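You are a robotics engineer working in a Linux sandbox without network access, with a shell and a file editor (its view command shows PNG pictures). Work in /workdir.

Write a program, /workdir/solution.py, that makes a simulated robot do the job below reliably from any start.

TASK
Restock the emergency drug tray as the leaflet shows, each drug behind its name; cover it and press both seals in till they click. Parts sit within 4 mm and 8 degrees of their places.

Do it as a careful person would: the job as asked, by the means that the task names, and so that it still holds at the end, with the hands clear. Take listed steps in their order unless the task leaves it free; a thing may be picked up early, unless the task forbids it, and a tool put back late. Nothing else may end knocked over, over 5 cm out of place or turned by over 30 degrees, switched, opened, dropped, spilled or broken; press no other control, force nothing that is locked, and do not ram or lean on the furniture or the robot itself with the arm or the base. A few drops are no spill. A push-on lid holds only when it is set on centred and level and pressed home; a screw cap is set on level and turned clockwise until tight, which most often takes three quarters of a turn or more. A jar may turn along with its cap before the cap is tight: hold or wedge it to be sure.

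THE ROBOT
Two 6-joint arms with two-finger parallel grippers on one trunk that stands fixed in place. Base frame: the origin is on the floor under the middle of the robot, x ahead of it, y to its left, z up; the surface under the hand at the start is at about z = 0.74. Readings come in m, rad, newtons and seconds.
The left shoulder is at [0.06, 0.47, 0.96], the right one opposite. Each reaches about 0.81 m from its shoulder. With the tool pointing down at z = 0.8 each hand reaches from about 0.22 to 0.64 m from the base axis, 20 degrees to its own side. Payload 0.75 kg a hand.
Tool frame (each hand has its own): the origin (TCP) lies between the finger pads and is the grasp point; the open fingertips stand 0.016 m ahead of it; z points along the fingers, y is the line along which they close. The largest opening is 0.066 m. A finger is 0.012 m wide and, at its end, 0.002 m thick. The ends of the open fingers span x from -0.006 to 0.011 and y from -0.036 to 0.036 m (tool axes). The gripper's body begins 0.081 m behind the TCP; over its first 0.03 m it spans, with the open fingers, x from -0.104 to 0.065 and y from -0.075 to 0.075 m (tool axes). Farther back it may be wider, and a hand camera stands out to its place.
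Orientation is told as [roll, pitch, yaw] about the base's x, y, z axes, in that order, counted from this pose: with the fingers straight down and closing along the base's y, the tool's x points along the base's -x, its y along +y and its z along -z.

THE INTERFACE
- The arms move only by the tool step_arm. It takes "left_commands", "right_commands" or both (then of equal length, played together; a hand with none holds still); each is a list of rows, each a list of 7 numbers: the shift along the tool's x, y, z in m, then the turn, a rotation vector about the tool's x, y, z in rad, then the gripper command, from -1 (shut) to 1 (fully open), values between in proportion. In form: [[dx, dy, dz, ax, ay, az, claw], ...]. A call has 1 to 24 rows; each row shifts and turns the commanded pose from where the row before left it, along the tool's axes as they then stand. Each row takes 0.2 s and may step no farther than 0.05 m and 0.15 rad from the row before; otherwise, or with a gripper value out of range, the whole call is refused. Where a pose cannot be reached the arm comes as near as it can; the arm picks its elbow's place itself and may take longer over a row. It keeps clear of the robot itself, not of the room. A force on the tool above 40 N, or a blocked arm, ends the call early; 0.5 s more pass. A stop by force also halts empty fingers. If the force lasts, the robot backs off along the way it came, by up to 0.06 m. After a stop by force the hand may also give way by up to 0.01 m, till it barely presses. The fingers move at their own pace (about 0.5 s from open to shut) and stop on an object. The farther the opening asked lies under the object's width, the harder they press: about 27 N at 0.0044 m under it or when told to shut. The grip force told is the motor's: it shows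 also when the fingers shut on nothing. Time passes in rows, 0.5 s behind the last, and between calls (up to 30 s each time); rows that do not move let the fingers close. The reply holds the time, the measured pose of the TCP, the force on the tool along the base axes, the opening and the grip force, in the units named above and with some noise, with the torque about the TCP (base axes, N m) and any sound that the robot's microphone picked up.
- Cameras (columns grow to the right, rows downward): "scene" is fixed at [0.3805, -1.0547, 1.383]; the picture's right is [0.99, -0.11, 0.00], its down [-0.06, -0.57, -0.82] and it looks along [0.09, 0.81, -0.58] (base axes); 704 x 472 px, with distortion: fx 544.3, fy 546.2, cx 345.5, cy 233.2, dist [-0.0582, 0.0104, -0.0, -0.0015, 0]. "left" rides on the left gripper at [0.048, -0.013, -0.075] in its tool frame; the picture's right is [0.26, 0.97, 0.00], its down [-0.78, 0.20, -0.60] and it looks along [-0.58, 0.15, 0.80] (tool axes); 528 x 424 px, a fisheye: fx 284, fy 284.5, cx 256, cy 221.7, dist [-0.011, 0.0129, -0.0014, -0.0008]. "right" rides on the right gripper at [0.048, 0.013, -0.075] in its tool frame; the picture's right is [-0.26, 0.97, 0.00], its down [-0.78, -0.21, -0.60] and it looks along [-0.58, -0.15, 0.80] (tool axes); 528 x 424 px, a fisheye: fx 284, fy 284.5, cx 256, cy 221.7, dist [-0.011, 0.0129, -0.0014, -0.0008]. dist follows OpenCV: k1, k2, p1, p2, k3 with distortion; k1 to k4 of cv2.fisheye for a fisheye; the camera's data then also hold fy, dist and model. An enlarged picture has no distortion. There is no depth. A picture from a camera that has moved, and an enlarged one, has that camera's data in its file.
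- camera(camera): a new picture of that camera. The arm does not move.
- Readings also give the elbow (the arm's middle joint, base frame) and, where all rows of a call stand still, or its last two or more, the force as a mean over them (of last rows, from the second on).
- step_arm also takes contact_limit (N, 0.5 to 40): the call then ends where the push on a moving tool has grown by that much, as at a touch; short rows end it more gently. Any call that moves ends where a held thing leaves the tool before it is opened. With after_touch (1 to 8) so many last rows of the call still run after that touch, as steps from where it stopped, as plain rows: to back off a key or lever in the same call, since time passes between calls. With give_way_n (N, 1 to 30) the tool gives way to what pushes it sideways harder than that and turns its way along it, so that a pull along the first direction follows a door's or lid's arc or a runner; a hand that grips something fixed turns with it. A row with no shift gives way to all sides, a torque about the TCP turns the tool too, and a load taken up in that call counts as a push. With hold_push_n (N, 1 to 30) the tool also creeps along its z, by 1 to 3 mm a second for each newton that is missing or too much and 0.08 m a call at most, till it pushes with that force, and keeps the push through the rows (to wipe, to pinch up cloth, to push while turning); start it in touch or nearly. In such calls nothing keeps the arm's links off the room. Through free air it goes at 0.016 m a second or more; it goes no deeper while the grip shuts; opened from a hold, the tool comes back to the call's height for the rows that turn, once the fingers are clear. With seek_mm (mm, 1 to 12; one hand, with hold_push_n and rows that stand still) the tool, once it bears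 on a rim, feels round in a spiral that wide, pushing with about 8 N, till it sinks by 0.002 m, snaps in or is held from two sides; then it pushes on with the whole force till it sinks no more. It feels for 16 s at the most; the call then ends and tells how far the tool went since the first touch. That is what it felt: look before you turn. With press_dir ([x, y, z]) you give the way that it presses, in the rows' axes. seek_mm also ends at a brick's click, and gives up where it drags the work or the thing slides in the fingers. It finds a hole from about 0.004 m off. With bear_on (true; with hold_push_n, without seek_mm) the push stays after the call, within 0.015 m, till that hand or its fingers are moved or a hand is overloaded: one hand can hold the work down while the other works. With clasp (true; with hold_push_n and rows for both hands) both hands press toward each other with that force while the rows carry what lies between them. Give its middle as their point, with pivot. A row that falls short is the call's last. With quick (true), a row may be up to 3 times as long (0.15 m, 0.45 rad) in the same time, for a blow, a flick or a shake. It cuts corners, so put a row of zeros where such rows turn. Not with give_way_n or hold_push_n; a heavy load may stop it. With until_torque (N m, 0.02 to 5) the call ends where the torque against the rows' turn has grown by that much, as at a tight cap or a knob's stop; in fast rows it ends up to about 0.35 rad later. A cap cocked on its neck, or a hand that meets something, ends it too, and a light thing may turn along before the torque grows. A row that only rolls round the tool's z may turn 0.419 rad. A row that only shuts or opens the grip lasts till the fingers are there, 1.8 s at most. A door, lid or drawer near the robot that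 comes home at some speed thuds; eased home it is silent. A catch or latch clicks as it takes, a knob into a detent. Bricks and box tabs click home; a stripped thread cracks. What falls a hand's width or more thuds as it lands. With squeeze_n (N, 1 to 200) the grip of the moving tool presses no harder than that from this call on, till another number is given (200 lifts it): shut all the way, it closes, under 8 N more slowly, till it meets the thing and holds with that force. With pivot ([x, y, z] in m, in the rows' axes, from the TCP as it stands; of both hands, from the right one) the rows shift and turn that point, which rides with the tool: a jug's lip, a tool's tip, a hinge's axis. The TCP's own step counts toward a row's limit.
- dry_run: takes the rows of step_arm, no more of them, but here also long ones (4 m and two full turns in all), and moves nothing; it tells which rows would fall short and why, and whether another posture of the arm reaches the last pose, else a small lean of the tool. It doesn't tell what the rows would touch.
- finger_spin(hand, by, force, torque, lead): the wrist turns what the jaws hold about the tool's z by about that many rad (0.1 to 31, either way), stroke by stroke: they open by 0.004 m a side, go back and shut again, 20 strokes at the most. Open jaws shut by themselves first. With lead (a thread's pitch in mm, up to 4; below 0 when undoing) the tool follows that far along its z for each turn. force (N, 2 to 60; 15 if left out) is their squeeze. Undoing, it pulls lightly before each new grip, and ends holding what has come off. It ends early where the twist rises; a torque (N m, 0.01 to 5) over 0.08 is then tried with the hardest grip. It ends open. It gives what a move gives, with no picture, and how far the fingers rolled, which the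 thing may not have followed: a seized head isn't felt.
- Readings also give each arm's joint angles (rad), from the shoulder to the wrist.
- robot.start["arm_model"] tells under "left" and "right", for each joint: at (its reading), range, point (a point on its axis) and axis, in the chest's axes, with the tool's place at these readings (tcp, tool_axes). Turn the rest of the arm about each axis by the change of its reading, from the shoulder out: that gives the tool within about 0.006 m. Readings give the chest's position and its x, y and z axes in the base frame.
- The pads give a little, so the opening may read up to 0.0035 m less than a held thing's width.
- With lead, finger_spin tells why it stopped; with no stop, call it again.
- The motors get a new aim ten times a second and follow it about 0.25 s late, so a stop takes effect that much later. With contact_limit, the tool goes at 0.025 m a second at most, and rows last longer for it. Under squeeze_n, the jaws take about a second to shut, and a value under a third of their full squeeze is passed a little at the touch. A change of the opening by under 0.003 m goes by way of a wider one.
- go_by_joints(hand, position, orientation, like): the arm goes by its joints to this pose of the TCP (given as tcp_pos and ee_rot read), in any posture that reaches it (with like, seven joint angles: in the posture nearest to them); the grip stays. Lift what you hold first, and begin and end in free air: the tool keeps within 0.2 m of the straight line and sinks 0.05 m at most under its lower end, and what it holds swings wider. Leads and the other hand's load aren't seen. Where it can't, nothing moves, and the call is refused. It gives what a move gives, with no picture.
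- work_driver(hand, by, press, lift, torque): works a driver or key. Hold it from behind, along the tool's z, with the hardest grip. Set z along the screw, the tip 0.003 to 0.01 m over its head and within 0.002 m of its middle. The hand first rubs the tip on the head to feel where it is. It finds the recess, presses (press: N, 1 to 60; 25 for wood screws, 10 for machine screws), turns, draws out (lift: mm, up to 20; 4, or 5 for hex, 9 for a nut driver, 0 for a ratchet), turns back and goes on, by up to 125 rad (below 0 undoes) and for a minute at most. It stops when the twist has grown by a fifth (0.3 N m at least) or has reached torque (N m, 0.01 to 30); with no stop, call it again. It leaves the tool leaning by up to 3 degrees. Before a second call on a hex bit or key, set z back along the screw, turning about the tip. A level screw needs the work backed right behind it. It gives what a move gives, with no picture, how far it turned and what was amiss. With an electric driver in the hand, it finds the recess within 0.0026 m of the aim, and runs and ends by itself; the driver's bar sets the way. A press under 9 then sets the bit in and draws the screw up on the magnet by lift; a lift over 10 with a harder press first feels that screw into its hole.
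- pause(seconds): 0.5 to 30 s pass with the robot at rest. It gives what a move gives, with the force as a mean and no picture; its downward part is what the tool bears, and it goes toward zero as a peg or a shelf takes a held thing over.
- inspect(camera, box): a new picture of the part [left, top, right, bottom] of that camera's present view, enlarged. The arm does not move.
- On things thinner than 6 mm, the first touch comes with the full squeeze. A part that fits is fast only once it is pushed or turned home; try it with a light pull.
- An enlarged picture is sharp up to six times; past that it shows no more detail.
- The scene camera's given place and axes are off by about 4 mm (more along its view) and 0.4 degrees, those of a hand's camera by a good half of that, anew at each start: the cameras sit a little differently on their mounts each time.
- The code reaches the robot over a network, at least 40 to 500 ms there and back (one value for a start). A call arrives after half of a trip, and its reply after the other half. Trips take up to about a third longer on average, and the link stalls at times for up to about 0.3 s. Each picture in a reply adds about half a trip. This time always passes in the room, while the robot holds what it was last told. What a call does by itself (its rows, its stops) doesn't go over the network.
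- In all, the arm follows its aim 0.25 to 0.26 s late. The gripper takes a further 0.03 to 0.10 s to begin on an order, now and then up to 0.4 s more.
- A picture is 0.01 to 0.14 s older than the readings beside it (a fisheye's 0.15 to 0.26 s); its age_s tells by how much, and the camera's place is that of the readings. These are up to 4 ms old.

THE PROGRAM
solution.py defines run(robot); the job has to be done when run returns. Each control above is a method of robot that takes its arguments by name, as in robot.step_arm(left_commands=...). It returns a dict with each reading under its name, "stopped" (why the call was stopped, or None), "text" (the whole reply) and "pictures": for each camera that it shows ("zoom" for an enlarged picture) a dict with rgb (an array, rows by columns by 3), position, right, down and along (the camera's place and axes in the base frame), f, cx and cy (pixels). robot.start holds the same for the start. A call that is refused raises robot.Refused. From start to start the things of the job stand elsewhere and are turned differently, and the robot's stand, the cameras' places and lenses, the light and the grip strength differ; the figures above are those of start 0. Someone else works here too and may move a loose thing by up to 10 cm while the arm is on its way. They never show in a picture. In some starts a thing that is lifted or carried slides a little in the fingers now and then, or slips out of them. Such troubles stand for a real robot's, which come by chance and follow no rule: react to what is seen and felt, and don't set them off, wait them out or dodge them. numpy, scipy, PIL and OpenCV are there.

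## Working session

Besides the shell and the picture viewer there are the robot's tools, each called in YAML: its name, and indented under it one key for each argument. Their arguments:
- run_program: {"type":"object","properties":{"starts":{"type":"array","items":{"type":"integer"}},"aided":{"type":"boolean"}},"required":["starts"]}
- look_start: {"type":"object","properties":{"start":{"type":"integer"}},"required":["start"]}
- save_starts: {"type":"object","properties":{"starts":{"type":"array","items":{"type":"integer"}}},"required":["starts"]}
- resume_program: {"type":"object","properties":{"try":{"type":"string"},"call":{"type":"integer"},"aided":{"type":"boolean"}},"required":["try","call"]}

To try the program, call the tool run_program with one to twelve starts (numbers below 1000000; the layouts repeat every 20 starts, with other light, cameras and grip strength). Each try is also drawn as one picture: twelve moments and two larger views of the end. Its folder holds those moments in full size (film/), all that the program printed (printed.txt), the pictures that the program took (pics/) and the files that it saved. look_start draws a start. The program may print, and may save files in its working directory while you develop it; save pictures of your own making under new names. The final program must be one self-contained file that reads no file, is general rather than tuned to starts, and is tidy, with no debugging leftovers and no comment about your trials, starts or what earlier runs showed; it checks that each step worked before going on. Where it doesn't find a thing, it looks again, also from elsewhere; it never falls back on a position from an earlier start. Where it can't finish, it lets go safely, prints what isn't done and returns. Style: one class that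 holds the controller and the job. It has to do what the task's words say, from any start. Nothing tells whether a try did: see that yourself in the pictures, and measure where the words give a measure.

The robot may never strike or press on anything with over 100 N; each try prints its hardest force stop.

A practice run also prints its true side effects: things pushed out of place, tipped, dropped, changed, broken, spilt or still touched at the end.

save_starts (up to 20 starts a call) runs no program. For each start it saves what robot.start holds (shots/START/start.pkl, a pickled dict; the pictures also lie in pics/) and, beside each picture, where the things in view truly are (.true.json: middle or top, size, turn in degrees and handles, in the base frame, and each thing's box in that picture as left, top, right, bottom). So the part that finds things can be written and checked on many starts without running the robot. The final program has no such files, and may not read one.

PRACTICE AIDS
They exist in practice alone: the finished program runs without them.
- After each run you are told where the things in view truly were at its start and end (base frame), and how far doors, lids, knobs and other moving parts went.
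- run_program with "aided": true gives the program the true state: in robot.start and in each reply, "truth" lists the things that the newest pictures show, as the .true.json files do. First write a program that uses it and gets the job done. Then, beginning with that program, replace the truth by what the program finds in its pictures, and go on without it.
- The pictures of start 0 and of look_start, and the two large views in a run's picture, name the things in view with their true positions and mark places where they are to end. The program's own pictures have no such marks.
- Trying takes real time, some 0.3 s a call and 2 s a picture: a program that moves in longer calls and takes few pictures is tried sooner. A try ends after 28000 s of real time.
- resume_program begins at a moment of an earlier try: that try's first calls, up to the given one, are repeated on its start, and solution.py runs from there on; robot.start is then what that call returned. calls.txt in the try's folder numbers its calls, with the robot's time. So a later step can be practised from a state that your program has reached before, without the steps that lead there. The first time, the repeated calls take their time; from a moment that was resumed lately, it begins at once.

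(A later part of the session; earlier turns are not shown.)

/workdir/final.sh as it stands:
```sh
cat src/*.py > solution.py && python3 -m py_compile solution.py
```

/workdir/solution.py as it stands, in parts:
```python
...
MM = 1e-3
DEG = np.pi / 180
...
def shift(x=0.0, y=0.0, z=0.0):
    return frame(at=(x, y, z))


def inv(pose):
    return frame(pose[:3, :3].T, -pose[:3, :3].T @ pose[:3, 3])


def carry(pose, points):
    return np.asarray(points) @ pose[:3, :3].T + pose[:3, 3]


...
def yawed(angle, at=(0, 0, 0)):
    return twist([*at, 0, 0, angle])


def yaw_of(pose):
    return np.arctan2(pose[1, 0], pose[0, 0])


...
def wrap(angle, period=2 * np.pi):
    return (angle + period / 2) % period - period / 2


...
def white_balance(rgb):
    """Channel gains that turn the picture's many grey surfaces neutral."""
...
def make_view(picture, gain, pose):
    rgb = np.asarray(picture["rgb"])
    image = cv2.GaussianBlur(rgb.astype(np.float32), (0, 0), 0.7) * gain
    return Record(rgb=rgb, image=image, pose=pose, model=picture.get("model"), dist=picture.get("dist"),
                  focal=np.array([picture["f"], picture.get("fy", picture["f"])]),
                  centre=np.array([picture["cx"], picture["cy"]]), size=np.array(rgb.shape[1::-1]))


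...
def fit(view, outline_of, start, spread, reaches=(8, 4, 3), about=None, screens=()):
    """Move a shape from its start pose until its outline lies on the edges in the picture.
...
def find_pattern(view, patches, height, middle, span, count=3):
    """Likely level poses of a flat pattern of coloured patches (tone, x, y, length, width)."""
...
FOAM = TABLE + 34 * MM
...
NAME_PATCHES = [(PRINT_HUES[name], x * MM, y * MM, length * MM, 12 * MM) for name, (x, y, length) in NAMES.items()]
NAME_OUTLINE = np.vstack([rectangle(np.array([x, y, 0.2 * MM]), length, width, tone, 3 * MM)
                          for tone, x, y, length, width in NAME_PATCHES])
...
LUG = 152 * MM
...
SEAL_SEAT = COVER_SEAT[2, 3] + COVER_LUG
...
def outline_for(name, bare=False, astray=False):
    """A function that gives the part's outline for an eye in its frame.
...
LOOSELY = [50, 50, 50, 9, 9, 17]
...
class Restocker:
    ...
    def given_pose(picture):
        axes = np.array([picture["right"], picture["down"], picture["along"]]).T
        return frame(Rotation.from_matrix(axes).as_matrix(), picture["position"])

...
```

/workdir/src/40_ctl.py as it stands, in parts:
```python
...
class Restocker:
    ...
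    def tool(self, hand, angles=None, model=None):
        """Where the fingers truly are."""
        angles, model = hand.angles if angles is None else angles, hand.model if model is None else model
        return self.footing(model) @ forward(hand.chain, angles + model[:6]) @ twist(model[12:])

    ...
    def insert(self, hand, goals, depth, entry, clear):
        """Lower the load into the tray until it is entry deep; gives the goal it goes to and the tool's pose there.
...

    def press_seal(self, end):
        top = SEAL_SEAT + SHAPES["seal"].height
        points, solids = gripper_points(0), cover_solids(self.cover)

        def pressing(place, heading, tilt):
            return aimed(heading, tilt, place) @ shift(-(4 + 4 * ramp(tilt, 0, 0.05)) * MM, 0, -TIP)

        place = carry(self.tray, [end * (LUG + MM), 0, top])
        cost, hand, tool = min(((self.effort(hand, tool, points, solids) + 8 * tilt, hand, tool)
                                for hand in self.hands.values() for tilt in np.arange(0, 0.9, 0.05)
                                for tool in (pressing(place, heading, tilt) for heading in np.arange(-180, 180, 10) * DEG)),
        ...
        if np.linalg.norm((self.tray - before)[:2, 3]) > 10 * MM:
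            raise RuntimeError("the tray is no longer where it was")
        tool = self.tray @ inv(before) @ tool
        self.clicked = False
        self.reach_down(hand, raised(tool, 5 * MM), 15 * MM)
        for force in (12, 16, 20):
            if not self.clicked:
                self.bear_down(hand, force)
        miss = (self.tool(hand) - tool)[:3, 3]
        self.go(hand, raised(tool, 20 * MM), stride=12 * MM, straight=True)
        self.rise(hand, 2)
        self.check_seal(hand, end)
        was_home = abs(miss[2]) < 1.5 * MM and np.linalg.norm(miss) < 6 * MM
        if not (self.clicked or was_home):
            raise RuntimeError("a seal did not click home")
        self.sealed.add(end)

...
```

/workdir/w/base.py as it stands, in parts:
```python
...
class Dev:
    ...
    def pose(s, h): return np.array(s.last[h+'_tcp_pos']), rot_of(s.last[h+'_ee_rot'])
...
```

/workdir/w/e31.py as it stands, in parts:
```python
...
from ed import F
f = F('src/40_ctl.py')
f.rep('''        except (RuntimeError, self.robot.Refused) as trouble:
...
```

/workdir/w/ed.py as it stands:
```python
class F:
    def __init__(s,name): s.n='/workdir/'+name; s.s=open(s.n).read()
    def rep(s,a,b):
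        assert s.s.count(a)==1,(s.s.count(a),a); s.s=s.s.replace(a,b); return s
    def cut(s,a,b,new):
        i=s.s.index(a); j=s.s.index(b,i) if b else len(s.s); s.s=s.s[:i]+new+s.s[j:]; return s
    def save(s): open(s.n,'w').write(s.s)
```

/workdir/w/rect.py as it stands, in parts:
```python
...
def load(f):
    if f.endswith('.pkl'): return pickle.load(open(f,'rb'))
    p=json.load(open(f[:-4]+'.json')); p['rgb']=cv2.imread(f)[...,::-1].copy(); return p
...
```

run_program:
  starts: [71,72,73,74,75,76,77,78,79,80,81,82]

```text
start 71: the program ran to its end; ended at 1038 s after 544 calls; force stops 0; side effects: none; picture: runs/031_start71/film.png
truly, at the start (base frame, m): emergency drug tray middle [0.502, -0.246, 0.757], turned -89.0 degrees; adrenaline vial middle [0.383, -0.026, 0.772], turned -115.0 degrees; adrenaline vial middle [0.328, 0.028, 0.772], turned -78.0 degrees; adrenaline vial middle [0.438, 0.082, 0.772], turned -91.0 degrees; atropine vial middle [0.383, 0.136, 0.772], turned -104.0 degrees; atropine vial middle [0.438, -0.026, 0.772], turned -67.0 degrees; atropine vial middle [0.328, 0.136, 0.772], turned -80.0 degrees; naloxone vial middle [0.383, 0.082, 0.772], turned -93.0 degrees; naloxone vial middle [0.438, 0.028, 0.772], turned -106.0 degrees; amiodarone vial middle [0.328, -0.026, 0.772], turned -69.0 degrees; amiodarone vial middle [0.438, 0.136, 0.772], turned -82.0 degrees; lidocaine vial middle [0.328, 0.082, 0.772], turned -95.0 degrees; lidocaine vial middle [0.383, 0.028, 0.772], turned -108.0 degrees; glucose vial middle [0.503, 0.127, 0.782], turned -98.0 degrees; calcium carton middle [0.573, 0.125, 0.779], turned -85.0 degrees; glucose vial middle [0.503, 0.052, 0.782], turned -78.0 degrees
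truly, at the end (base frame, m): emergency drug tray middle [0.502, -0.246, 0.757], turned -89.0 degrees; adrenaline vial middle [0.445, -0.183, 0.78], turned -94.0 degrees; adrenaline vial middle [0.446, -0.141, 0.78], turned -78.0 degrees; adrenaline vial middle [0.445, -0.225, 0.78], turned -80.0 degrees; atropine vial middle [0.447, -0.351, 0.78], turned -104.0 degrees; atropine vial middle [0.447, -0.267, 0.78], turned -55.0 degrees; atropine vial middle [0.447, -0.309, 0.78], turned -79.0 degrees; naloxone vial middle [0.497, -0.183, 0.78], turned -93.0 degrees; naloxone vial middle [0.496, -0.141, 0.78], turned -105.0 degrees; amiodarone vial middle [0.498, -0.225, 0.78], turned -68.0 degrees; amiodarone vial middle [0.499, -0.266, 0.78], turned -72.0 degrees; lidocaine vial middle [0.499, -0.308, 0.78], turned -94.0 degrees; lidocaine vial middle [0.499, -0.351, 0.78], turned -86.0 degrees; glucose vial middle [0.558, -0.211, 0.79], turned -97.0 degrees; calcium carton middle [0.56, -0.279, 0.787], turned -89.0 degrees; glucose vial middle [0.558, -0.149, 0.79], turned -87.0 degrees
The tray is stocked, covered and sealed.

start 72: the program ran to its end; ended at 749 s after 480 calls; force stops 0; side effects: none; picture: runs/031_start72/film.png
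truly, at the start (base frame, m): emergency drug tray middle [0.472, -0.243, 0.757], turned -90.0 degrees; adrenaline vial middle [0.385, -0.035, 0.772], turned -114.0 degrees; adrenaline vial middle [0.33, 0.018, 0.772], turned -77.0 degrees; adrenaline vial middle [0.439, 0.074, 0.772], turned -90.0 degrees; atropine vial middle [0.383, 0.127, 0.772], turned -103.0 degrees; atropine vial middle [0.44, -0.034, 0.772], turned -66.0 degrees; atropine vial middle [0.328, 0.126, 0.772], turned -79.0 degrees; naloxone vial middle [0.384, 0.073, 0.772], turned -92.0 degrees; naloxone vial middle [0.44, 0.02, 0.772], turned -105.0 degrees; amiodarone vial middle [0.33, -0.036, 0.772], turned -68.0 degrees; amiodarone vial middle [0.438, 0.128, 0.772], turned -81.0 degrees; lidocaine vial middle [0.329, 0.072, 0.772], turned -94.0 degrees; lidocaine vial middle [0.385, 0.019, 0.772], turned -107.0 degrees; glucose vial middle [0.503, 0.119, 0.782], turned -97.0 degrees; calcium carton middle [0.573, 0.118, 0.779], turned -84.0 degrees; glucose vial middle [0.504, 0.044, 0.782], turned -77.0 degrees
truly, at the end (base frame, m): emergency drug tray middle [0.472, -0.243, 0.757], turned -90.0 degrees; adrenaline vial middle [0.415, -0.181, 0.78], turned -94.0 degrees; adrenaline vial middle [0.415, -0.139, 0.78], turned -78.0 degrees; adrenaline vial middle [0.416, -0.223, 0.78], turned -73.0 degrees; atropine vial middle [0.417, -0.348, 0.78], turned -105.0 degrees; atropine vial middle [0.416, -0.264, 0.78], turned -46.0 degrees; atropine vial middle [0.416, -0.306, 0.78], turned -69.0 degrees; naloxone vial middle [0.468, -0.181, 0.78], turned -93.0 degrees; naloxone vial middle [0.467, -0.138, 0.78], turned -105.0 degrees; amiodarone vial middle [0.467, -0.222, 0.78],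 turned -68.0 degrees; amiodarone vial middle [0.468, -0.264, 0.78], turned -81.0 degrees; lidocaine vial middle [0.468, -0.306, 0.78], turned -94.0 degrees; lidocaine vial middle [0.469, -0.348, 0.78], turned -97.0 degrees; glucose vial middle [0.529, -0.209, 0.79], turned -97.0 degrees; calcium carton middle [0.53, -0.277, 0.787], turned -90.0 degrees; glucose vial middle [0.528, -0.146, 0.79], turned -78.0 degrees
The tray is stocked, covered and sealed.

start 73: the program ran to its end; ended at 991 s after 617 calls; force stops 0; side effects: none; picture: runs/031_start73/film.png
truly, at the start (base frame, m): emergency drug tray middle [0.463, -0.279, 0.757], turned -87.0 degrees; adrenaline vial middle [0.383, -0.026, 0.772], turned -115.0 degrees; adrenaline vial middle [0.328, 0.028, 0.772], turned -78.0 degrees; adrenaline vial middle [0.438, 0.082, 0.772], turned -91.0 degrees; atropine vial middle [0.383, 0.136, 0.772], turned -104.0 degrees; atropine vial middle [0.438, -0.026, 0.772], turned -67.0 degrees; atropine vial middle [0.328, 0.136, 0.772], turned -80.0 degrees; naloxone vial middle [0.383, 0.082, 0.772], turned -93.0 degrees; naloxone vial middle [0.438, 0.028, 0.772], turned -106.0 degrees; amiodarone vial middle [0.328, -0.026, 0.772], turned -69.0 degrees; amiodarone vial middle [0.438, 0.136, 0.772], turned -82.0 degrees; lidocaine vial middle [0.328, 0.082, 0.772], turned -95.0 degrees; lidocaine vial middle [0.383, 0.028, 0.772], turned -108.0 degrees; glucose vial middle [0.503, 0.127, 0.782], turned -98.0 degrees; calcium carton middle [0.573, 0.125, 0.779], turned -85.0 degrees; glucose vial middle [0.503, 0.052, 0.782], turned -78.0 degrees
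truly, at the end (base frame, m): emergency drug tray middle [0.463, -0.279, 0.757], turned -87.0 degrees; adrenaline vial middle [0.402, -0.177, 0.78], turned -113.0 degrees; adrenaline vial middle [0.404, -0.219, 0.78], turned -66.0 degrees; adrenaline vial middle [0.406, -0.261, 0.78], turned -72.0 degrees; atropine vial middle [0.41, -0.345, 0.78], turned -100.0 degrees; atropine vial middle [0.408, -0.303, 0.78], turned -44.0 degrees; atropine vial middle [0.414, -0.386, 0.78], turned 39.0 degrees; naloxone vial middle [0.454, -0.174, 0.78], turned -111.0 degrees; naloxone vial middle [0.456, -0.216, 0.78], turned -103.0 degrees; amiodarone vial middle [0.458, -0.258, 0.78], turned -67.0 degrees; amiodarone vial middle [0.461, -0.3, 0.78], turned -70.0 degrees; lidocaine vial middle [0.462, -0.343, 0.78], turned -93.0 degrees; lidocaine vial middle [0.464, -0.384, 0.78], turned -95.0 degrees; glucose vial middle [0.518, -0.242, 0.79], turned -92.0 degrees; calcium carton middle [0.522, -0.31, 0.787], turned -87.0 degrees; glucose vial middle [0.515, -0.178, 0.79], turned -75.0 degrees
Trouble: the glucose slipped out of the fingers
Trouble: the atropine slipped out of the fingers
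The tray is stocked, covered and sealed.

start 74: the program ran to its end; ended at 818 s after 514 calls; force stops 0; side effects: none; picture: runs/031_start74/film.png
truly, at the start (base frame, m): emergency drug tray middle [0.503, -0.275, 0.757], turned -90.0 degrees; adrenaline vial middle [0.383, -0.026, 0.772], turned -115.0 degrees; adrenaline vial middle [0.328, 0.028, 0.772], turned -78.0 degrees; adrenaline vial middle [0.438, 0.082, 0.772], turned -91.0 degrees; atropine vial middle [0.383, 0.136, 0.772], turned -104.0 degrees; atropine vial middle [0.438, -0.026, 0.772], turned -67.0 degrees; atropine vial middle [0.328, 0.136, 0.772], turned -80.0 degrees; naloxone vial middle [0.383, 0.082, 0.772], turned -93.0 degrees; naloxone vial middle [0.438, 0.028, 0.772], turned -106.0 degrees; amiodarone vial middle [0.328, -0.026, 0.772], turned -69.0 degrees; amiodarone vial middle [0.438, 0.136, 0.772], turned -82.0 degrees; lidocaine vial middle [0.328, 0.082, 0.772], turned -95.0 degrees; lidocaine vial middle [0.383, 0.028, 0.772], turned -108.0 degrees; glucose vial middle [0.503, 0.127, 0.782], turned -98.0 degrees; calcium carton middle [0.573, 0.125, 0.779], turned -85.0 degrees; glucose vial middle [0.503, 0.052, 0.782], turned -78.0 degrees
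truly, at the end (base frame, m): emergency drug tray middle [0.503, -0.275, 0.757], turned -90.0 degrees; adrenaline vial middle [0.448, -0.17, 0.78], turned -115.0 degrees; adrenaline vial middle [0.448, -0.213, 0.78], turned -68.0 degrees; adrenaline vial middle [0.448, -0.254, 0.78], turned -73.0 degrees; atropine vial middle [0.446, -0.38, 0.78], turned -105.0 degrees; atropine vial middle [0.447, -0.296, 0.78], turned -57.0 degrees; atropine vial middle [0.446, -0.338, 0.78], turned -80.0 degrees; naloxone vial middle [0.499, -0.17, 0.78], turned -105.0 degrees; naloxone vial middle [0.499, -0.213, 0.78], turned -106.0 degrees; amiodarone vial middle [0.499, -0.255, 0.78], turned -69.0 degrees; amiodarone vial middle [0.499, -0.296, 0.78], turned -73.0 degrees; lidocaine vial middle [0.499, -0.338, 0.78], turned -95.0 degrees; lidocaine vial middle [0.498, -0.381, 0.78], turned -98.0 degrees; glucose vial middle [0.559, -0.242, 0.79], turned -103.0 degrees; calcium carton middle [0.559, -0.31, 0.787], turned -91.0 degrees; glucose vial middle [0.56, -0.178, 0.79], turned -78.0 degrees
The tray is stocked, covered and sealed.

start 75: the program ran to its end; ended at 1059 s after 513 calls; force stops 0; side effects: none; picture: runs/031_start75/film.png
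truly, at the start (base frame, m): emergency drug tray middle [0.442, -0.251, 0.757], turned -90.0 degrees; adrenaline vial middle [0.383, -0.026, 0.772], turned -115.0 degrees; adrenaline vial middle [0.328, 0.028, 0.772], turned -78.0 degrees; adrenaline vial middle [0.438, 0.082, 0.772], turned -91.0 degrees; atropine vial middle [0.383, 0.136, 0.772], turned -104.0 degrees; atropine vial middle [0.438, -0.026, 0.772], turned -67.0 degrees; atropine vial middle [0.328, 0.136, 0.772], turned -80.0 degrees; naloxone vial middle [0.383, 0.082, 0.772], turned -93.0 degrees; naloxone vial middle [0.438, 0.028, 0.772], turned -106.0 degrees; amiodarone vial middle [0.328, -0.026, 0.772], turned -69.0 degrees; amiodarone vial middle [0.438, 0.136, 0.772], turned -82.0 degrees; lidocaine vial middle [0.328, 0.082, 0.772], turned -95.0 degrees; lidocaine vial middle [0.383, 0.028, 0.772], turned -108.0 degrees; glucose vial middle [0.503, 0.127, 0.782], turned -98.0 degrees; calcium carton middle [0.573, 0.125, 0.779], turned -85.0 degrees; glucose vial middle [0.503, 0.052, 0.782], turned -78.0 degrees
truly, at the end (base frame, m): emergency drug tray middle [0.442, -0.251, 0.757], turned -90.0 degrees; adrenaline vial middle [0.385, -0.147, 0.78], turned -114.0 degrees; adrenaline vial middle [0.386, -0.189, 0.78], turned -67.0 degrees; adrenaline vial middle [0.386, -0.231, 0.78], turned -71.0 degrees; atropine vial middle [0.385, -0.357, 0.78], turned -103.0 degrees; atropine vial middle [0.386, -0.273, 0.78], turned -56.0 degrees; atropine vial middle [0.386, -0.315, 0.78], turned -70.0 degrees; naloxone vial middle [0.437, -0.189, 0.78], turned -93.0 degrees; naloxone vial middle [0.437, -0.147, 0.78], turned -115.0 degrees; amiodarone vial middle [0.437, -0.231,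 0.78], turned -69.0 degrees; amiodarone vial middle [0.438, -0.273, 0.78], turned -71.0 degrees; lidocaine vial middle [0.439, -0.314, 0.78], turned -95.0 degrees; lidocaine vial middle [0.438, -0.357, 0.78], turned -97.0 degrees; glucose vial middle [0.498, -0.218, 0.79], turned -98.0 degrees; calcium carton middle [0.498, -0.286, 0.787], turned -90.0 degrees; glucose vial middle [0.498, -0.154, 0.79], turned -57.0 degrees
The tray is stocked, covered and sealed.

start 76: the program ran to its end; ended at 869 s after 512 calls; force stops 0; side effects: none; picture: runs/031_start76/film.png
truly, at the start (base frame, m): emergency drug tray middle [0.483, -0.24, 0.757], turned -87.0 degrees; adrenaline vial middle [0.383, -0.026, 0.772], turned -115.0 degrees; adrenaline vial middle [0.328, 0.028, 0.772], turned -78.0 degrees; adrenaline vial middle [0.438, 0.082, 0.772], turned -91.0 degrees; atropine vial middle [0.383, 0.136, 0.772], turned -104.0 degrees; atropine vial middle [0.438, -0.026, 0.772], turned -67.0 degrees; atropine vial middle [0.328, 0.136, 0.772], turned -80.0 degrees; naloxone vial middle [0.383, 0.082, 0.772], turned -93.0 degrees; naloxone vial middle [0.438, 0.028, 0.772], turned -106.0 degrees; amiodarone vial middle [0.328, -0.026, 0.772], turned -69.0 degrees; amiodarone vial middle [0.438, 0.136, 0.772], turned -82.0 degrees; lidocaine vial middle [0.328, 0.082, 0.772], turned -95.0 degrees; lidocaine vial middle [0.383, 0.028, 0.772], turned -108.0 degrees; glucose vial middle [0.503, 0.127, 0.782], turned -98.0 degrees; calcium carton middle [0.573, 0.125, 0.779], turned -85.0 degrees; glucose vial middle [0.503, 0.052, 0.782], turned -78.0 degrees
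truly, at the end (base frame, m): emergency drug tray middle [0.483, -0.24, 0.757], turned -87.0 degrees; adrenaline vial middle [0.421, -0.139, 0.78], turned -112.0 degrees; adrenaline vial middle [0.424, -0.181, 0.78], turned -65.0 degrees; adrenaline vial middle [0.427, -0.223, 0.78], turned -67.0 degrees; atropine vial middle [0.434, -0.347, 0.78], turned -101.0 degrees; atropine vial middle [0.429, -0.264, 0.78], turned -44.0 degrees; atropine vial middle [0.432, -0.306, 0.78], turned -77.0 degrees; naloxone vial middle [0.476, -0.178, 0.78], turned -90.0 degrees; naloxone vial middle [0.473, -0.135, 0.78], turned -112.0 degrees; amiodarone vial middle [0.478, -0.22, 0.78], turned -66.0 degrees; amiodarone vial middle [0.48, -0.262, 0.78], turned -70.0 degrees; lidocaine vial middle [0.482, -0.303, 0.78], turned -91.0 degrees; lidocaine vial middle [0.486, -0.345, 0.78], turned -94.0 degrees; glucose vial middle [0.539, -0.204, 0.79], turned -95.0 degrees; calcium carton middle [0.541, -0.272, 0.787], turned -87.0 degrees; glucose vial middle [0.534, -0.139, 0.79], turned -85.0 degrees
The tray is stocked, covered and sealed.

start 77: the program ran to its end; ended at 933 s after 504 calls; force stops 0; side effects: none; picture: runs/031_start77/film.png
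truly, at the start (base frame, m): emergency drug tray middle [0.502, -0.243, 0.757], turned -95.0 degrees; adrenaline vial middle [0.383, -0.026, 0.772], turned -115.0 degrees; adrenaline vial middle [0.328, 0.028, 0.772], turned -78.0 degrees; adrenaline vial middle [0.438, 0.082, 0.772], turned -91.0 degrees; atropine vial middle [0.383, 0.136, 0.772], turned -104.0 degrees; atropine vial middle [0.438, -0.026, 0.772], turned -67.0 degrees; atropine vial middle [0.328, 0.136, 0.772], turned -80.0 degrees; naloxone vial middle [0.383, 0.082, 0.772], turned -93.0 degrees; naloxone vial middle [0.438, 0.028, 0.772], turned -106.0 degrees; amiodarone vial middle [0.328, -0.026, 0.772], turned -69.0 degrees; amiodarone vial middle [0.438, 0.136, 0.772], turned -82.0 degrees; lidocaine vial middle [0.328, 0.082, 0.772], turned -95.0 degrees; lidocaine vial middle [0.383, 0.028, 0.772], turned -108.0 degrees; glucose vial middle [0.503, 0.127, 0.782], turned -98.0 degrees; calcium carton middle [0.573, 0.125, 0.779], turned -85.0 degrees; glucose vial middle [0.503, 0.052, 0.782], turned -78.0 degrees
truly, at the end (base frame, m): emergency drug tray middle [0.502, -0.243, 0.757], turned -95.0 degrees; adrenaline vial middle [0.455, -0.134, 0.78], turned -120.0 degrees; adrenaline vial middle [0.452, -0.176, 0.78], turned -75.0 degrees; adrenaline vial middle [0.448, -0.218, 0.78], turned -76.0 degrees; atropine vial middle [0.437, -0.342, 0.78], turned -110.0 degrees; atropine vial middle [0.445, -0.259, 0.78], turned -62.0 degrees; atropine vial middle [0.442, -0.301, 0.78], turned -76.0 degrees; naloxone vial middle [0.507, -0.138, 0.78], turned -109.0 degrees; naloxone vial middle [0.503, -0.18, 0.78], turned -111.0 degrees; amiodarone vial middle [0.499, -0.222,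 0.78], turned -74.0 degrees; amiodarone vial middle [0.496, -0.263, 0.78], turned -79.0 degrees; lidocaine vial middle [0.493, -0.306, 0.78], turned -100.0 degrees; lidocaine vial middle [0.49, -0.348, 0.78], turned -103.0 degrees; glucose vial middle [0.562, -0.215, 0.79], turned -103.0 degrees; calcium carton middle [0.557, -0.281, 0.787], turned -95.0 degrees; glucose vial middle [0.567, -0.15, 0.79], turned -93.0 degrees
The tray is stocked, covered and sealed.

start 78: the program ran to its end; ended at 879 s after 524 calls; force stops 0; side effects: none; picture: runs/031_start78/film.png
truly, at the start (base frame, m): emergency drug tray middle [0.48, -0.244, 0.757], turned -91.0 degrees; adrenaline vial middle [0.383, -0.026, 0.772], turned -115.0 degrees; adrenaline vial middle [0.328, 0.028, 0.772], turned -78.0 degrees; adrenaline vial middle [0.438, 0.082, 0.772], turned -91.0 degrees; atropine vial middle [0.383, 0.136, 0.772], turned -104.0 degrees; atropine vial middle [0.438, -0.026, 0.772], turned -67.0 degrees; atropine vial middle [0.328, 0.136, 0.772], turned -80.0 degrees; naloxone vial middle [0.383, 0.082, 0.772], turned -93.0 degrees; naloxone vial middle [0.438, 0.028, 0.772], turned -106.0 degrees; amiodarone vial middle [0.328, -0.026, 0.772], turned -69.0 degrees; amiodarone vial middle [0.438, 0.136, 0.772], turned -82.0 degrees; lidocaine vial middle [0.328, 0.082, 0.772], turned -95.0 degrees; lidocaine vial middle [0.383, 0.028, 0.772], turned -108.0 degrees; glucose vial middle [0.503, 0.127, 0.782], turned -98.0 degrees; calcium carton middle [0.573, 0.125, 0.779], turned -85.0 degrees; glucose vial middle [0.503, 0.052, 0.782], turned -78.0 degrees
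truly, at the end (base frame, m): emergency drug tray middle [0.48, -0.244, 0.757], turned -91.0 degrees; adrenaline vial middle [0.425, -0.138, 0.78], turned -116.0 degrees; adrenaline vial middle [0.425, -0.18, 0.78], turned -68.0 degrees; adrenaline vial middle [0.425, -0.222, 0.78], turned -71.0 degrees; atropine vial middle [0.424, -0.348, 0.78], turned -105.0 degrees; atropine vial middle [0.425, -0.264, 0.78], turned -55.0 degrees; atropine vial middle [0.424, -0.305, 0.78], turned -80.0 degrees; naloxone vial middle [0.477, -0.18, 0.78], turned -96.0 degrees; naloxone vial middle [0.478, -0.138, 0.78], turned -116.0 degrees; amiodarone vial middle [0.476, -0.222, 0.78], turned -70.0 degrees; amiodarone vial middle [0.476, -0.264, 0.78], turned -72.0 degrees; lidocaine vial middle [0.475, -0.307, 0.78], turned -95.0 degrees; lidocaine vial middle [0.475, -0.348, 0.78], turned -108.0 degrees; glucose vial middle [0.538, -0.21, 0.79], turned -98.0 degrees; calcium carton middle [0.536, -0.278, 0.787], turned -91.0 degrees; glucose vial middle [0.538, -0.146, 0.79], turned -88.0 degrees
The tray is stocked, covered and sealed.

start 79: the program ran to its end; ended at 966 s after 516 calls; force stops 0; side effects: none; picture: runs/031_start79/film.png
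truly, at the start (base frame, m): emergency drug tray middle [0.467, -0.269, 0.757], turned -89.0 degrees; adrenaline vial middle [0.383, -0.026, 0.772], turned -115.0 degrees; adrenaline vial middle [0.328, 0.028, 0.772], turned -78.0 degrees; adrenaline vial middle [0.438, 0.082, 0.772], turned -91.0 degrees; atropine vial middle [0.383, 0.136, 0.772], turned -104.0 degrees; atropine vial middle [0.438, -0.026, 0.772], turned -67.0 degrees; atropine vial middle [0.328, 0.136, 0.772], turned -80.0 degrees; naloxone vial middle [0.383, 0.082, 0.772], turned -93.0 degrees; naloxone vial middle [0.438, 0.028, 0.772], turned -106.0 degrees; amiodarone vial middle [0.328, -0.026, 0.772], turned -69.0 degrees; amiodarone vial middle [0.438, 0.136, 0.772], turned -82.0 degrees; lidocaine vial middle [0.328, 0.082, 0.772], turned -95.0 degrees; lidocaine vial middle [0.383, 0.028, 0.772], turned -108.0 degrees; glucose vial middle [0.503, 0.127, 0.782], turned -98.0 degrees; calcium carton middle [0.573, 0.125, 0.779], turned -85.0 degrees; glucose vial middle [0.503, 0.052, 0.782], turned -78.0 degrees
truly, at the end (base frame, m): emergency drug tray middle [0.467, -0.269, 0.757], turned -89.0 degrees; adrenaline vial middle [0.41, -0.206, 0.78], turned -94.0 degrees; adrenaline vial middle [0.409, -0.164, 0.78], turned -77.0 degrees; adrenaline vial middle [0.41, -0.248, 0.78], turned -74.0 degrees; atropine vial middle [0.412, -0.374, 0.78], turned -105.0 degrees; atropine vial middle [0.411, -0.29, 0.78], turned -46.0 degrees; atropine vial middle [0.412, -0.332, 0.78], turned -79.0 degrees; naloxone vial middle [0.462, -0.163, 0.78], turned -102.0 degrees; naloxone vial middle [0.462, -0.205, 0.78], turned -105.0 degrees; amiodarone vial middle [0.463, -0.247, 0.78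], turned -69.0 degrees; amiodarone vial middle [0.463, -0.289, 0.78], turned -72.0 degrees; lidocaine vial middle [0.464, -0.331, 0.78], turned -94.0 degrees; lidocaine vial middle [0.464, -0.373, 0.78], turned -86.0 degrees; glucose vial middle [0.523, -0.233, 0.79], turned -96.0 degrees; calcium carton middle [0.525, -0.302, 0.787], turned -89.0 degrees; glucose vial middle [0.522, -0.171, 0.79], turned -75.0 degrees
The tray is stocked, covered and sealed.

start 80: the program ran to its end; ended at 939 s after 581 calls; force stops 0; side effects: none; picture: runs/031_start80/film.png
truly, at the start (base frame, m): emergency drug tray middle [0.504, -0.254, 0.757], turned -98.0 degrees; adrenaline vial middle [0.383, -0.026, 0.772], turned -115.0 degrees; adrenaline vial middle [0.328, 0.028, 0.772], turned -78.0 degrees; adrenaline vial middle [0.438, 0.082, 0.772], turned -91.0 degrees; atropine vial middle [0.383, 0.136, 0.772], turned -104.0 degrees; atropine vial middle [0.438, -0.026, 0.772], turned -67.0 degrees; atropine vial middle [0.328, 0.136, 0.772], turned -80.0 degrees; naloxone vial middle [0.383, 0.082, 0.772], turned -93.0 degrees; naloxone vial middle [0.438, 0.028, 0.772], turned -106.0 degrees; amiodarone vial middle [0.328, -0.026, 0.772], turned -69.0 degrees; amiodarone vial middle [0.438, 0.136, 0.772], turned -82.0 degrees; lidocaine vial middle [0.328, 0.082, 0.772], turned -95.0 degrees; lidocaine vial middle [0.383, 0.028, 0.772], turned -108.0 degrees; glucose vial middle [0.503, 0.127, 0.782], turned -98.0 degrees; calcium carton middle [0.573, 0.125, 0.779], turned -85.0 degrees; glucose vial middle [0.503, 0.052, 0.782], turned -78.0 degrees
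truly, at the end (base frame, m): emergency drug tray middle [0.503, -0.254, 0.757], turned -98.0 degrees; adrenaline vial middle [0.456, -0.183, 0.78], turned -103.0 degrees; adrenaline vial middle [0.463, -0.143, 0.78], turned -86.0 degrees; adrenaline vial middle [0.451, -0.224, 0.78], turned -78.0 degrees; atropine vial middle [0.433, -0.349, 0.78], turned -102.0 degrees; atropine vial middle [0.445, -0.266, 0.78], turned -64.0 degrees; atropine vial middle [0.439, -0.308, 0.78], turned -78.0 degrees; naloxone vial middle [0.509, -0.19, 0.78], turned -140.0 degrees; naloxone vial middle [0.514, -0.148, 0.78], turned -114.0 degrees; amiodarone vial middle [0.502, -0.232, 0.78], turned -77.0 degrees; amiodarone vial middle [0.496, -0.273, 0.78], turned -80.0 degrees; lidocaine vial middle [0.491, -0.314, 0.78], turned -102.0 degrees; lidocaine vial middle [0.484, -0.357, 0.78], turned -104.0 degrees; glucose vial middle [0.564, -0.226, 0.79], turned -106.0 degrees; calcium carton middle [0.554, -0.295, 0.787], turned -98.0 degrees; glucose vial middle [0.573, -0.165, 0.79], turned -94.0 degrees
Trouble: the seal cannot be put in its place as it is held
The tray is stocked, covered and sealed.

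start 81: the program ran to its end; ended at 865 s after 505 calls; force stops 0; side effects: none; picture: runs/031_start81/film.png
truly, at the start (base frame, m): emergency drug tray middle [0.475, -0.274, 0.757], turned -87.0 degrees; adrenaline vial middle [0.383, -0.026, 0.772], turned -115.0 degrees; adrenaline vial middle [0.328, 0.028, 0.772], turned -78.0 degrees; adrenaline vial middle [0.438, 0.082, 0.772], turned -91.0 degrees; atropine vial middle [0.383, 0.136, 0.772], turned -104.0 degrees; atropine vial middle [0.438, -0.026, 0.772], turned -67.0 degrees; atropine vial middle [0.328, 0.136, 0.772], turned -80.0 degrees; naloxone vial middle [0.383, 0.082, 0.772], turned -93.0 degrees; naloxone vial middle [0.438, 0.028, 0.772], turned -106.0 degrees; amiodarone vial middle [0.328, -0.026, 0.772], turned -69.0 degrees; amiodarone vial middle [0.438, 0.136, 0.772], turned -82.0 degrees; lidocaine vial middle [0.328, 0.082, 0.772], turned -95.0 degrees; lidocaine vial middle [0.383, 0.028, 0.772], turned -108.0 degrees; glucose vial middle [0.503, 0.127, 0.782], turned -98.0 degrees; calcium carton middle [0.573, 0.125, 0.779], turned -85.0 degrees; glucose vial middle [0.503, 0.052, 0.782], turned -78.0 degrees
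truly, at the end (base frame, m): emergency drug tray middle [0.475, -0.274, 0.757], turned -87.0 degrees; adrenaline vial middle [0.412, -0.172, 0.78], turned -112.0 degrees; adrenaline vial middle [0.415, -0.215, 0.78], turned -64.0 degrees; adrenaline vial middle [0.417, -0.257, 0.78], turned -77.0 degrees; atropine vial middle [0.426, -0.381, 0.78], turned -99.0 degrees; atropine vial middle [0.419, -0.298, 0.78], turned -53.0 degrees; atropine vial middle [0.422, -0.34, 0.78], turned -76.0 degrees; naloxone vial middle [0.466, -0.212, 0.78], turned -90.0 degrees; naloxone vial middle [0.464, -0.17, 0.78], turned -122.0 degrees; amiodarone vial middle [0.469, -0.254, 0.78], turned -66.0 degrees; amiodarone vial middle [0.472, -0.295, 0.78], turned -68.0 degrees; lidocaine vial middle [0.475, -0.337, 0.78], turned -91.0 degrees; lidocaine vial middle [0.477, -0.379, 0.78], turned -94.0 degrees; glucose vial middle [0.529, -0.237, 0.79], turned -94.0 degrees; calcium carton middle [0.533, -0.305, 0.787], turned -87.0 degrees; glucose vial middle [0.525, -0.173, 0.79], turned -74.0 degrees
The tray is stocked, covered and sealed.

start 82: the program ran to its end; ended at 886 s after 506 calls; force stops 0; side effects: none; picture: runs/031_start82/film.png
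truly, at the start (base frame, m): emergency drug tray middle [0.499, -0.261, 0.757], turned -90.0 degrees; adrenaline vial middle [0.383, -0.026, 0.772], turned -115.0 degrees; adrenaline vial middle [0.328, 0.028, 0.772], turned -78.0 degrees; adrenaline vial middle [0.438, 0.082, 0.772], turned -91.0 degrees; atropine vial middle [0.383, 0.136, 0.772], turned -104.0 degrees; atropine vial middle [0.438, -0.026, 0.772], turned -67.0 degrees; atropine vial middle [0.328, 0.136, 0.772], turned -80.0 degrees; naloxone vial middle [0.383, 0.082, 0.772], turned -93.0 degrees; naloxone vial middle [0.438, 0.028, 0.772], turned -106.0 degrees; amiodarone vial middle [0.328, -0.026, 0.772], turned -69.0 degrees; amiodarone vial middle [0.438, 0.136, 0.772], turned -82.0 degrees; lidocaine vial middle [0.328, 0.082, 0.772], turned -95.0 degrees; lidocaine vial middle [0.383, 0.028, 0.772], turned -108.0 degrees; glucose vial middle [0.503, 0.127, 0.782], turned -98.0 degrees; calcium carton middle [0.573, 0.125, 0.779], turned -85.0 degrees; glucose vial middle [0.503, 0.052, 0.782], turned -78.0 degrees
truly, at the end (base frame, m): emergency drug tray middle [0.499, -0.261, 0.757], turned -90.0 degrees; adrenaline vial middle [0.444, -0.156, 0.78], turned -115.0 degrees; adrenaline vial middle [0.443, -0.199, 0.78], turned -68.0 degrees; adrenaline vial middle [0.444, -0.241, 0.78], turned -71.0 degrees; atropine vial middle [0.443, -0.365, 0.78], turned -104.0 degrees; atropine vial middle [0.444, -0.282, 0.78], turned -56.0 degrees; atropine vial middle [0.444, -0.324, 0.78], turned -70.0 degrees; naloxone vial middle [0.495, -0.199, 0.78], turned -93.0 degrees; naloxone vial middle [0.495, -0.157, 0.78], turned -126.0 degrees; amiodarone vial middle [0.495, -0.241,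 0.78], turned -69.0 degrees; amiodarone vial middle [0.495, -0.282, 0.78], turned -73.0 degrees; lidocaine vial middle [0.496, -0.325, 0.78], turned -95.0 degrees; lidocaine vial middle [0.495, -0.367, 0.78], turned -98.0 degrees; glucose vial middle [0.556, -0.228, 0.79], turned -97.0 degrees; calcium carton middle [0.557, -0.296, 0.787], turned -91.0 degrees; glucose vial middle [0.556, -0.163, 0.79], turned -77.0 degrees
The tray is stocked, covered and sealed.
```

```bash
cd /workdir; cat src/*.py | cmp - solution.py && echo same; cp solution.py w/final_031.py; ls runs/031_start73 runs/031_start73/film; ls runs/031_start73/pics | tail -8; ls runs/031_start73/pics | wc -l; grep -c . runs/031_start73/calls.txt; tail -5 runs/031_start73/calls.txt | cut -c1-220; grep -il snap runs/031_start73/*.txt
```

```text
same
runs/031_start73:
calls.txt
film
film.png
pics
printed.txt
solution.py

runs/031_start73/film:
00_0s.png
01_36s.png
02_75s.png
03_116s.png
04_164s.png
05_234s.png
06_363s.png
07_498s.png
08_648s.png
09_756s.png
10_884s.png
11_991s.png
652_zoom.json
652_zoom.png
654_zoom.json
654_zoom.png
664_zoom.json
664_zoom.png
673_zoom.json
673_zoom.png
232
617
613 984.4 s step_arm
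614 985.5 s step_arm
615 987.5 s step_arm
616 987.6 s inspect
617 991.0 s step_arm
```

View /workdir/runs/031_start73/film.png

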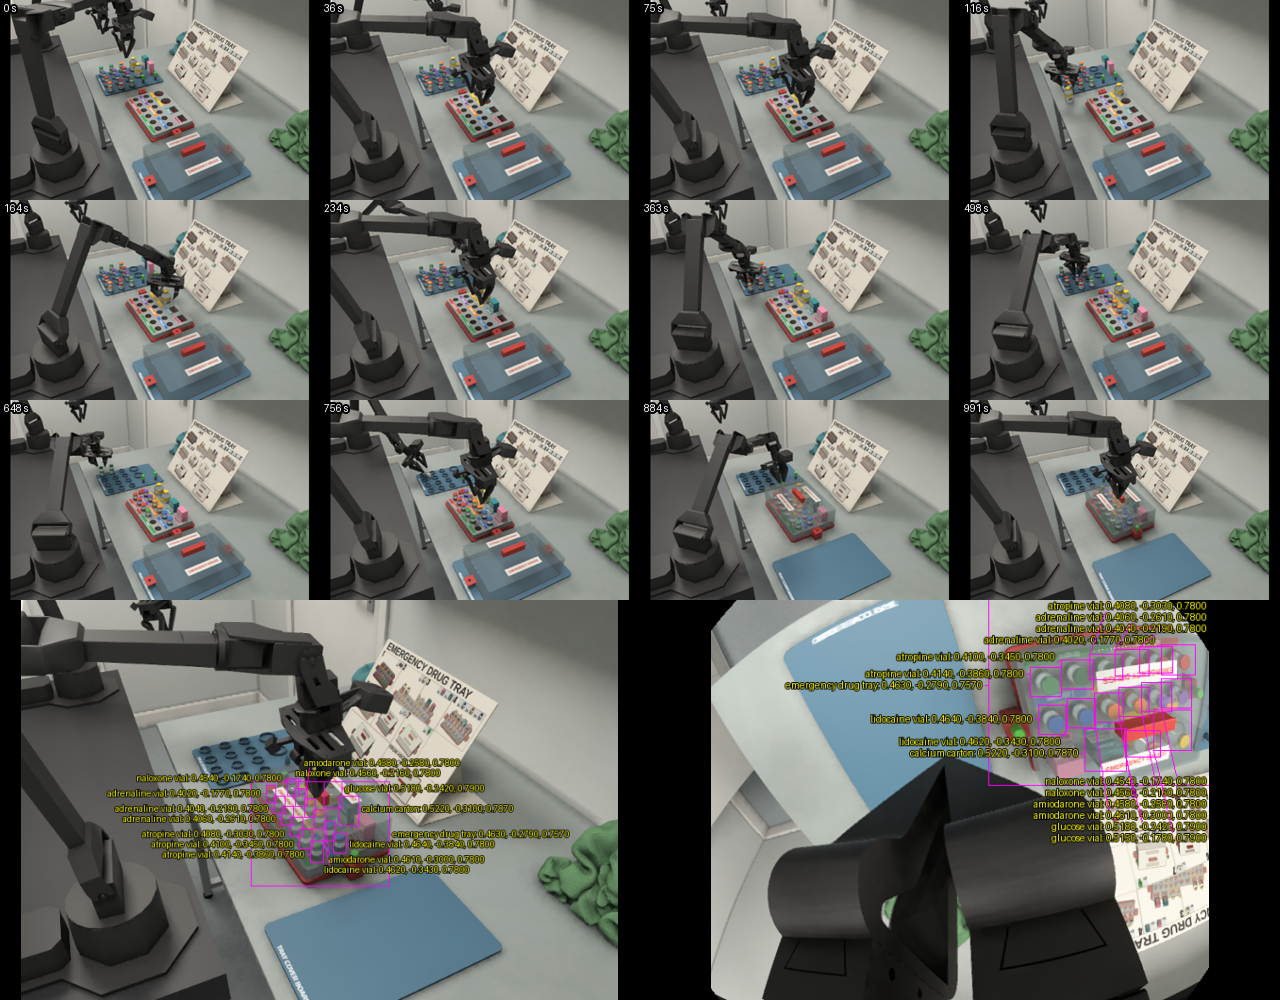

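```bash
cd /workdir; cat runs/031_start73/pics/673_zoom.json | head -c 700; echo; grep -hE "\] seal|snap" runs/027_start61/out.txt runs/027_start65/out.txt | cut -c1-120
cat > w/t31.py <<'EOF'
import sys, json, glob
exec(open('solution.py').read())
TR = {71:(.502,-.246,-89),72:(.472,-.243,-90),73:(.463,-.279,-87),74:(.503,-.275,-90),75:(.442,-.251,-90),76:(.483,-.24,-87),
      77:(.502,-.243,-95),78:(.48,-.244,-91),79:(.467,-.269,-89),80:(.503,-.254,-98),81:(.475,-.274,-87),82:(.499,-.261,-90)}
rows = []
for s,(x,y,a) in TR.items():
    files = sorted(glob.glob(f'runs/031_start{s}/pics/*_zoom.png'))[-14:]
    T0 = yawed(a*DEG,[x,y,FOAM]); out = []; crops = {}
    gain = None
    for fn in files:
        p = json.load(open(fn[:-3]+'json')); p['rgb'] = cv2.imread(fn)[..., ::-1].copy()
        if 'camera' in p and isinstance(p['camera'], dict): p.update(p['camera'])
        v = make_view(p, white_balance(p['rgb']), Restocker.given_pose(p))
        best = None
        for st in [T0] + find_pattern(v, NAME_PATCHES, FOAM, [x, y], 0.2, 2):
            if abs(wrap(yaw_of(st)-yaw_of(T0))) > .4: continue
            r = fit(v, lambda e: NAME_OUTLINE, st, LOOSELY, (30,20,14,9,6))
            r = fit(v, lambda e: NAME_OUTLINE, r.pose, LOOSELY, (6,4,3))
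            if best is None or r.count > best.count: best = r
        if best.count < 40: continue
        for end in (-1, 1):
            f = fit(v, outline_for('seal'), best.pose @ shift(end*LUG,0,SEAL_SEAT+2*MM), [1.0,1.0,5,1,1,.01], (16,10,6,4,3))
            if f.share > .5 and f.count > 20:
                z = carry(inv(best.pose), f.pose[:3,3])[2]
                out.append(f"{fn[-12:-9]}:e{end:+d} z{z/MM:.1f}")
    print(s, *out, flush=True)
EOF
timeout 560 python3 w/t31.py
```

```text
{"position": [0.4737, -0.389, 0.9675], "right": [0.9756, -0.2197, -0.0084], "down": [-0.1754, -0.8005, 0.5731], "along": [-0.1326, -0.5575, -0.8195], "f": 371.6, "cx": 276.8, "cy": 430.4, "age_s": 0.217}
[ 26 t48 v13] survey gluc[500, 53, 745] gluc[500, 128, 745] magn[570, 53, 746] nalo[380, 82, 745] nalo[435, 28, 745] ami
[449 t781 v79] survey seal[568, -23, 768] seal[499, -24, 768]
[476 t835 v83] seal -1 right 55 0.95 [-152.3    0.1    6.5]
[482 t846 v83] NOTE None ['heard: snap']
[485 t849 v84] seal -1 right 56 0.97 [-152.7    0.1    6. ]
[508 t891 v88] seal 1 right 55 0.95 [152.2  -0.2   5.5]
[513 t899 v88] NOTE None ['heard: snap']
[516 t903 v89] seal 1 right 44 0.83 [152.5  -0.4   4.9]
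[ 22 t40 v11] survey gluc[502, 53, 745] gluc[502, 128, 745] magn[571, 52, 747] nalo[383, 83, 741] nalo[438, 27, 741] ami
[443 t764 v75] survey seal[570, -24, 768] seal[501, -24, 767]
[466 t810 v79] seal -1 right 50 0.86 [-152.1   -0.3    6.3]
[471 t818 v79] NOTE None ['heard: snap']
[474 t822 v80] seal -1 right 53 0.91 [-153.2   -0.     5.9]
[498 t867 v84] seal 1 right 52 0.9 [152.   -0.    6.1]
[503 t875 v84] NOTE None ['heard: snap']
[506 t879 v85] seal 1 right 51 0.88 [152.1  -0.    5.5]
71 591:e+1 z5.8 598:e+1 z4.9
72 490:e-1 z5.4 498:e-1 z4.5 522:e+1 z5.0 530:e+1 z4.0
73 629:e-1 z5.7 640:e-1 z4.4 664:e+1 z6.5 673:e+1 z5.1
74 521:e-1 z5.5 529:e-1 z5.4 557:e+1 z5.9 565:e+1 z5.3
75 527:e-1 z5.7 535:e-1 z5.3 559:e+1 z6.1 567:e+1 z2.8
76 525:e-1 z5.7 533:e-1 z5.2 556:e+1 z6.3 564:e+1 z4.8
77 516:e-1 z5.6 525:e-1 z4.4 549:e+1 z5.9 557:e+1 z4.7
78 536:e-1 z6.3 545:e-1 z5.5 568:e+1 z5.3 576:e+1 z4.6
79 532:e-1 z6.4 541:e-1 z4.8 563:e+1 z6.1 570:e+1 z4.7
80 585:e-1 z23.8 628:e+1 z7.5 636:e+1 z6.7
81 549:e+1 z6.2 558:e+1 z5.4
82 513:e-1 z6.1 523:e-1 z4.9 548:e+1 z6.0 558:e+1 z4.3
```

```bash
cd /workdir; for d in runs/019_* runs/027_*; do echo -n "$(basename $d):snaps$(grep -c 'heard: snap' $d/out.txt)/presses$(( $(grep -cE '\] seal -?1' $d/out.txt) / 2 ))/bears$(grep -c ' bear ' $d/out.txt)  "; done; echo; grep -h -B1 -A1 "heard: snap" runs/027_start6[2-5]/out.txt | cut -c1-150; cat runs/0{19,27}_*/out.txt | grep -o "heard: [a-z ,]*" | sort | uniq -c
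```

```text
019_start47:snaps2/presses2/bears2  019_start48:snaps2/presses2/bears2  019_start49:snaps2/presses2/bears2  019_start50:snaps2/presses2/bears2  019_start51:snaps2/presses2/bears2  019_start52:snaps2/presses2/bears2  019_start53:snaps2/presses2/bears2  019_start54:snaps2/presses2/bears2  019_start55:snaps2/presses2/bears2  019_start56:snaps2/presses2/bears2  019_start57:snaps2/presses2/bears2  019_start60:snaps2/presses2/bears2  027_start58:snaps2/presses2/bears2  027_start59:snaps2/presses2/bears2  027_start61:snaps2/presses2/bears2  027_start62:snaps2/presses2/bears2  027_start63:snaps2/presses2/bears2  027_start64:snaps2/presses2/bears2  027_start65:snaps2/presses2/bears2  027_start66:snaps2/presses2/bears2  027_start67:snaps2/presses2/bears2  027_start68:snaps2/presses2/bears2  027_start69:snaps2/presses2/bears2  027_start70:snaps0/presses0/bears0  
[507 t831 v85]   glide [-0.1 -0.1  2.7] F [0.1, 1.1, 2.0]
[508 t832 v85] NOTE None ['heard: snap']
[508 t832 v85]   bear 12 moved [-1.9 -2.3 -7.5] at [-148.5   -2.2   26.2] F [-2.6, -1.7, 11.7]
--
[539 t884 v90]   glide [-0.3  1.3  0.7] F [0.9, -0.1, 3.3]
[540 t886 v90] NOTE None ['heard: snap']
[540 t886 v90]   bear 12 moved [-2.  -0.4 -5.6] at [150.1  -2.4  26. ] F [3.5, -1.1, 13.5]
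--
[569 t1093 v109]   glide [1.5 0.8 0.3] F [1.4, 1.4, 2.6]
[570 t1094 v109] NOTE None ['heard: snap']
[570 t1094 v109]   bear 12 moved [-1.1 -0.9 -4.8] at [-150.7    0.5   26.5] F [1.3, 1.2, 15.9]
--
[601 t1153 v114]   glide [-0.8  1.6  0. ] F [2.5, -1.1, 2.7]
[602 t1154 v114] NOTE None ['heard: snap']
[602 t1154 v114]   bear 12 moved [-3.3 -1.3 -5. ] at [151.   -4.5  26. ] F [0.5, -1.7, 10.7]
--
[473 t877 v85]   glide [0.9 0.9 0.8] F [-0.1, -0.2, 2.8]
[474 t879 v85] NOTE None ['heard: snap']
[474 t879 v85]   bear 12 moved [-1.8 -0.4 -6.5] at [-151.4   -1.    25.3] F [-3.8, -3.8, 14.5]
--
[501 t930 v90]   glide [-0.4  2.1  0.6] F [1.3, -0.3, 2.1]
[502 t932 v90] NOTE None ['heard: snap']
[502 t932 v90]   bear 12 moved [-3.6  0.  -6.6] at [148.8  -4.2  25. ] F [0.7, -1.2, 10.7]
--
[470 t817 v79]   glide [ 0.4 -0.6  0.9] F [0.9, 1.9, 2.4]
[471 t818 v79] NOTE None ['heard: snap']
[471 t818 v79]   bear 12 moved [-0.8 -0.9 -4.8] at [-149.6   -1.    27.2] F [4.6, 5.7, 14.8]
--
[502 t874 v84]   glide [-0.1 -0.5 -0.2] F [1.1, 1.4, 2.2]
[503 t875 v84] NOTE None ['heard: snap']
[503 t875 v84]   bear 12 moved [-2.6 -0.7 -4.6] at [151.5  -2.9  26.2] F [5.9, 0.8, 12.5]
     46 heard: snap
      1 heard: thud, thud
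```

```bash
cd /workdir; grep -n "was_home" src/40_ctl.py; cat > w/e32.py <<'EOF'
import sys; sys.path.insert(0,'w')
from ed import F
f = F('src/40_ctl.py')
f.rep('''    def press_seal(self, end):
''','''    def press_seal(self, end):
        """Press until the click is heard. A seal that was pressed before may be home already and stay silent."""
''')
f.rep('''        miss = (self.tool(hand) - tool)[:3, 3]
''','''        miss = (self.tool(hand) - tool)[:3, 3]
        self.tries[end] += 1
''')
f.rep('''        was_home = abs(miss[2]) < 1.5 * MM and np.linalg.norm(miss) < 6 * MM
''','''        was_home = self.tries[end] > 1 and abs(miss[2]) < 1.5 * MM and np.linalg.norm(miss) < 6 * MM
''')
f.save()
EOF
grep -q "self.tries\[end\]" src/40_ctl.py || python3 w/e32.py; sh final.sh; diff w/final_031.py solution.py; awk 'length>130{print NR": "length}' solution.py
```

```text
894:        was_home = abs(miss[2]) < 1.5 * MM and np.linalg.norm(miss) < 6 * MM
895:        if not (self.clicked or was_home):
1546a1547
>         """Press until the click is heard. A seal that was pressed before may be home already and stay silent."""
1570a1572
>         self.tries[end] += 1
1574c1576
<         was_home = abs(miss[2]) < 1.5 * MM and np.linalg.norm(miss) < 6 * MM
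---
>         was_home = self.tries[end] > 1 and abs(miss[2]) < 1.5 * MM and np.linalg.norm(miss) < 6 * MM
534: 133
554: 131
578: 132
1187: 131
```

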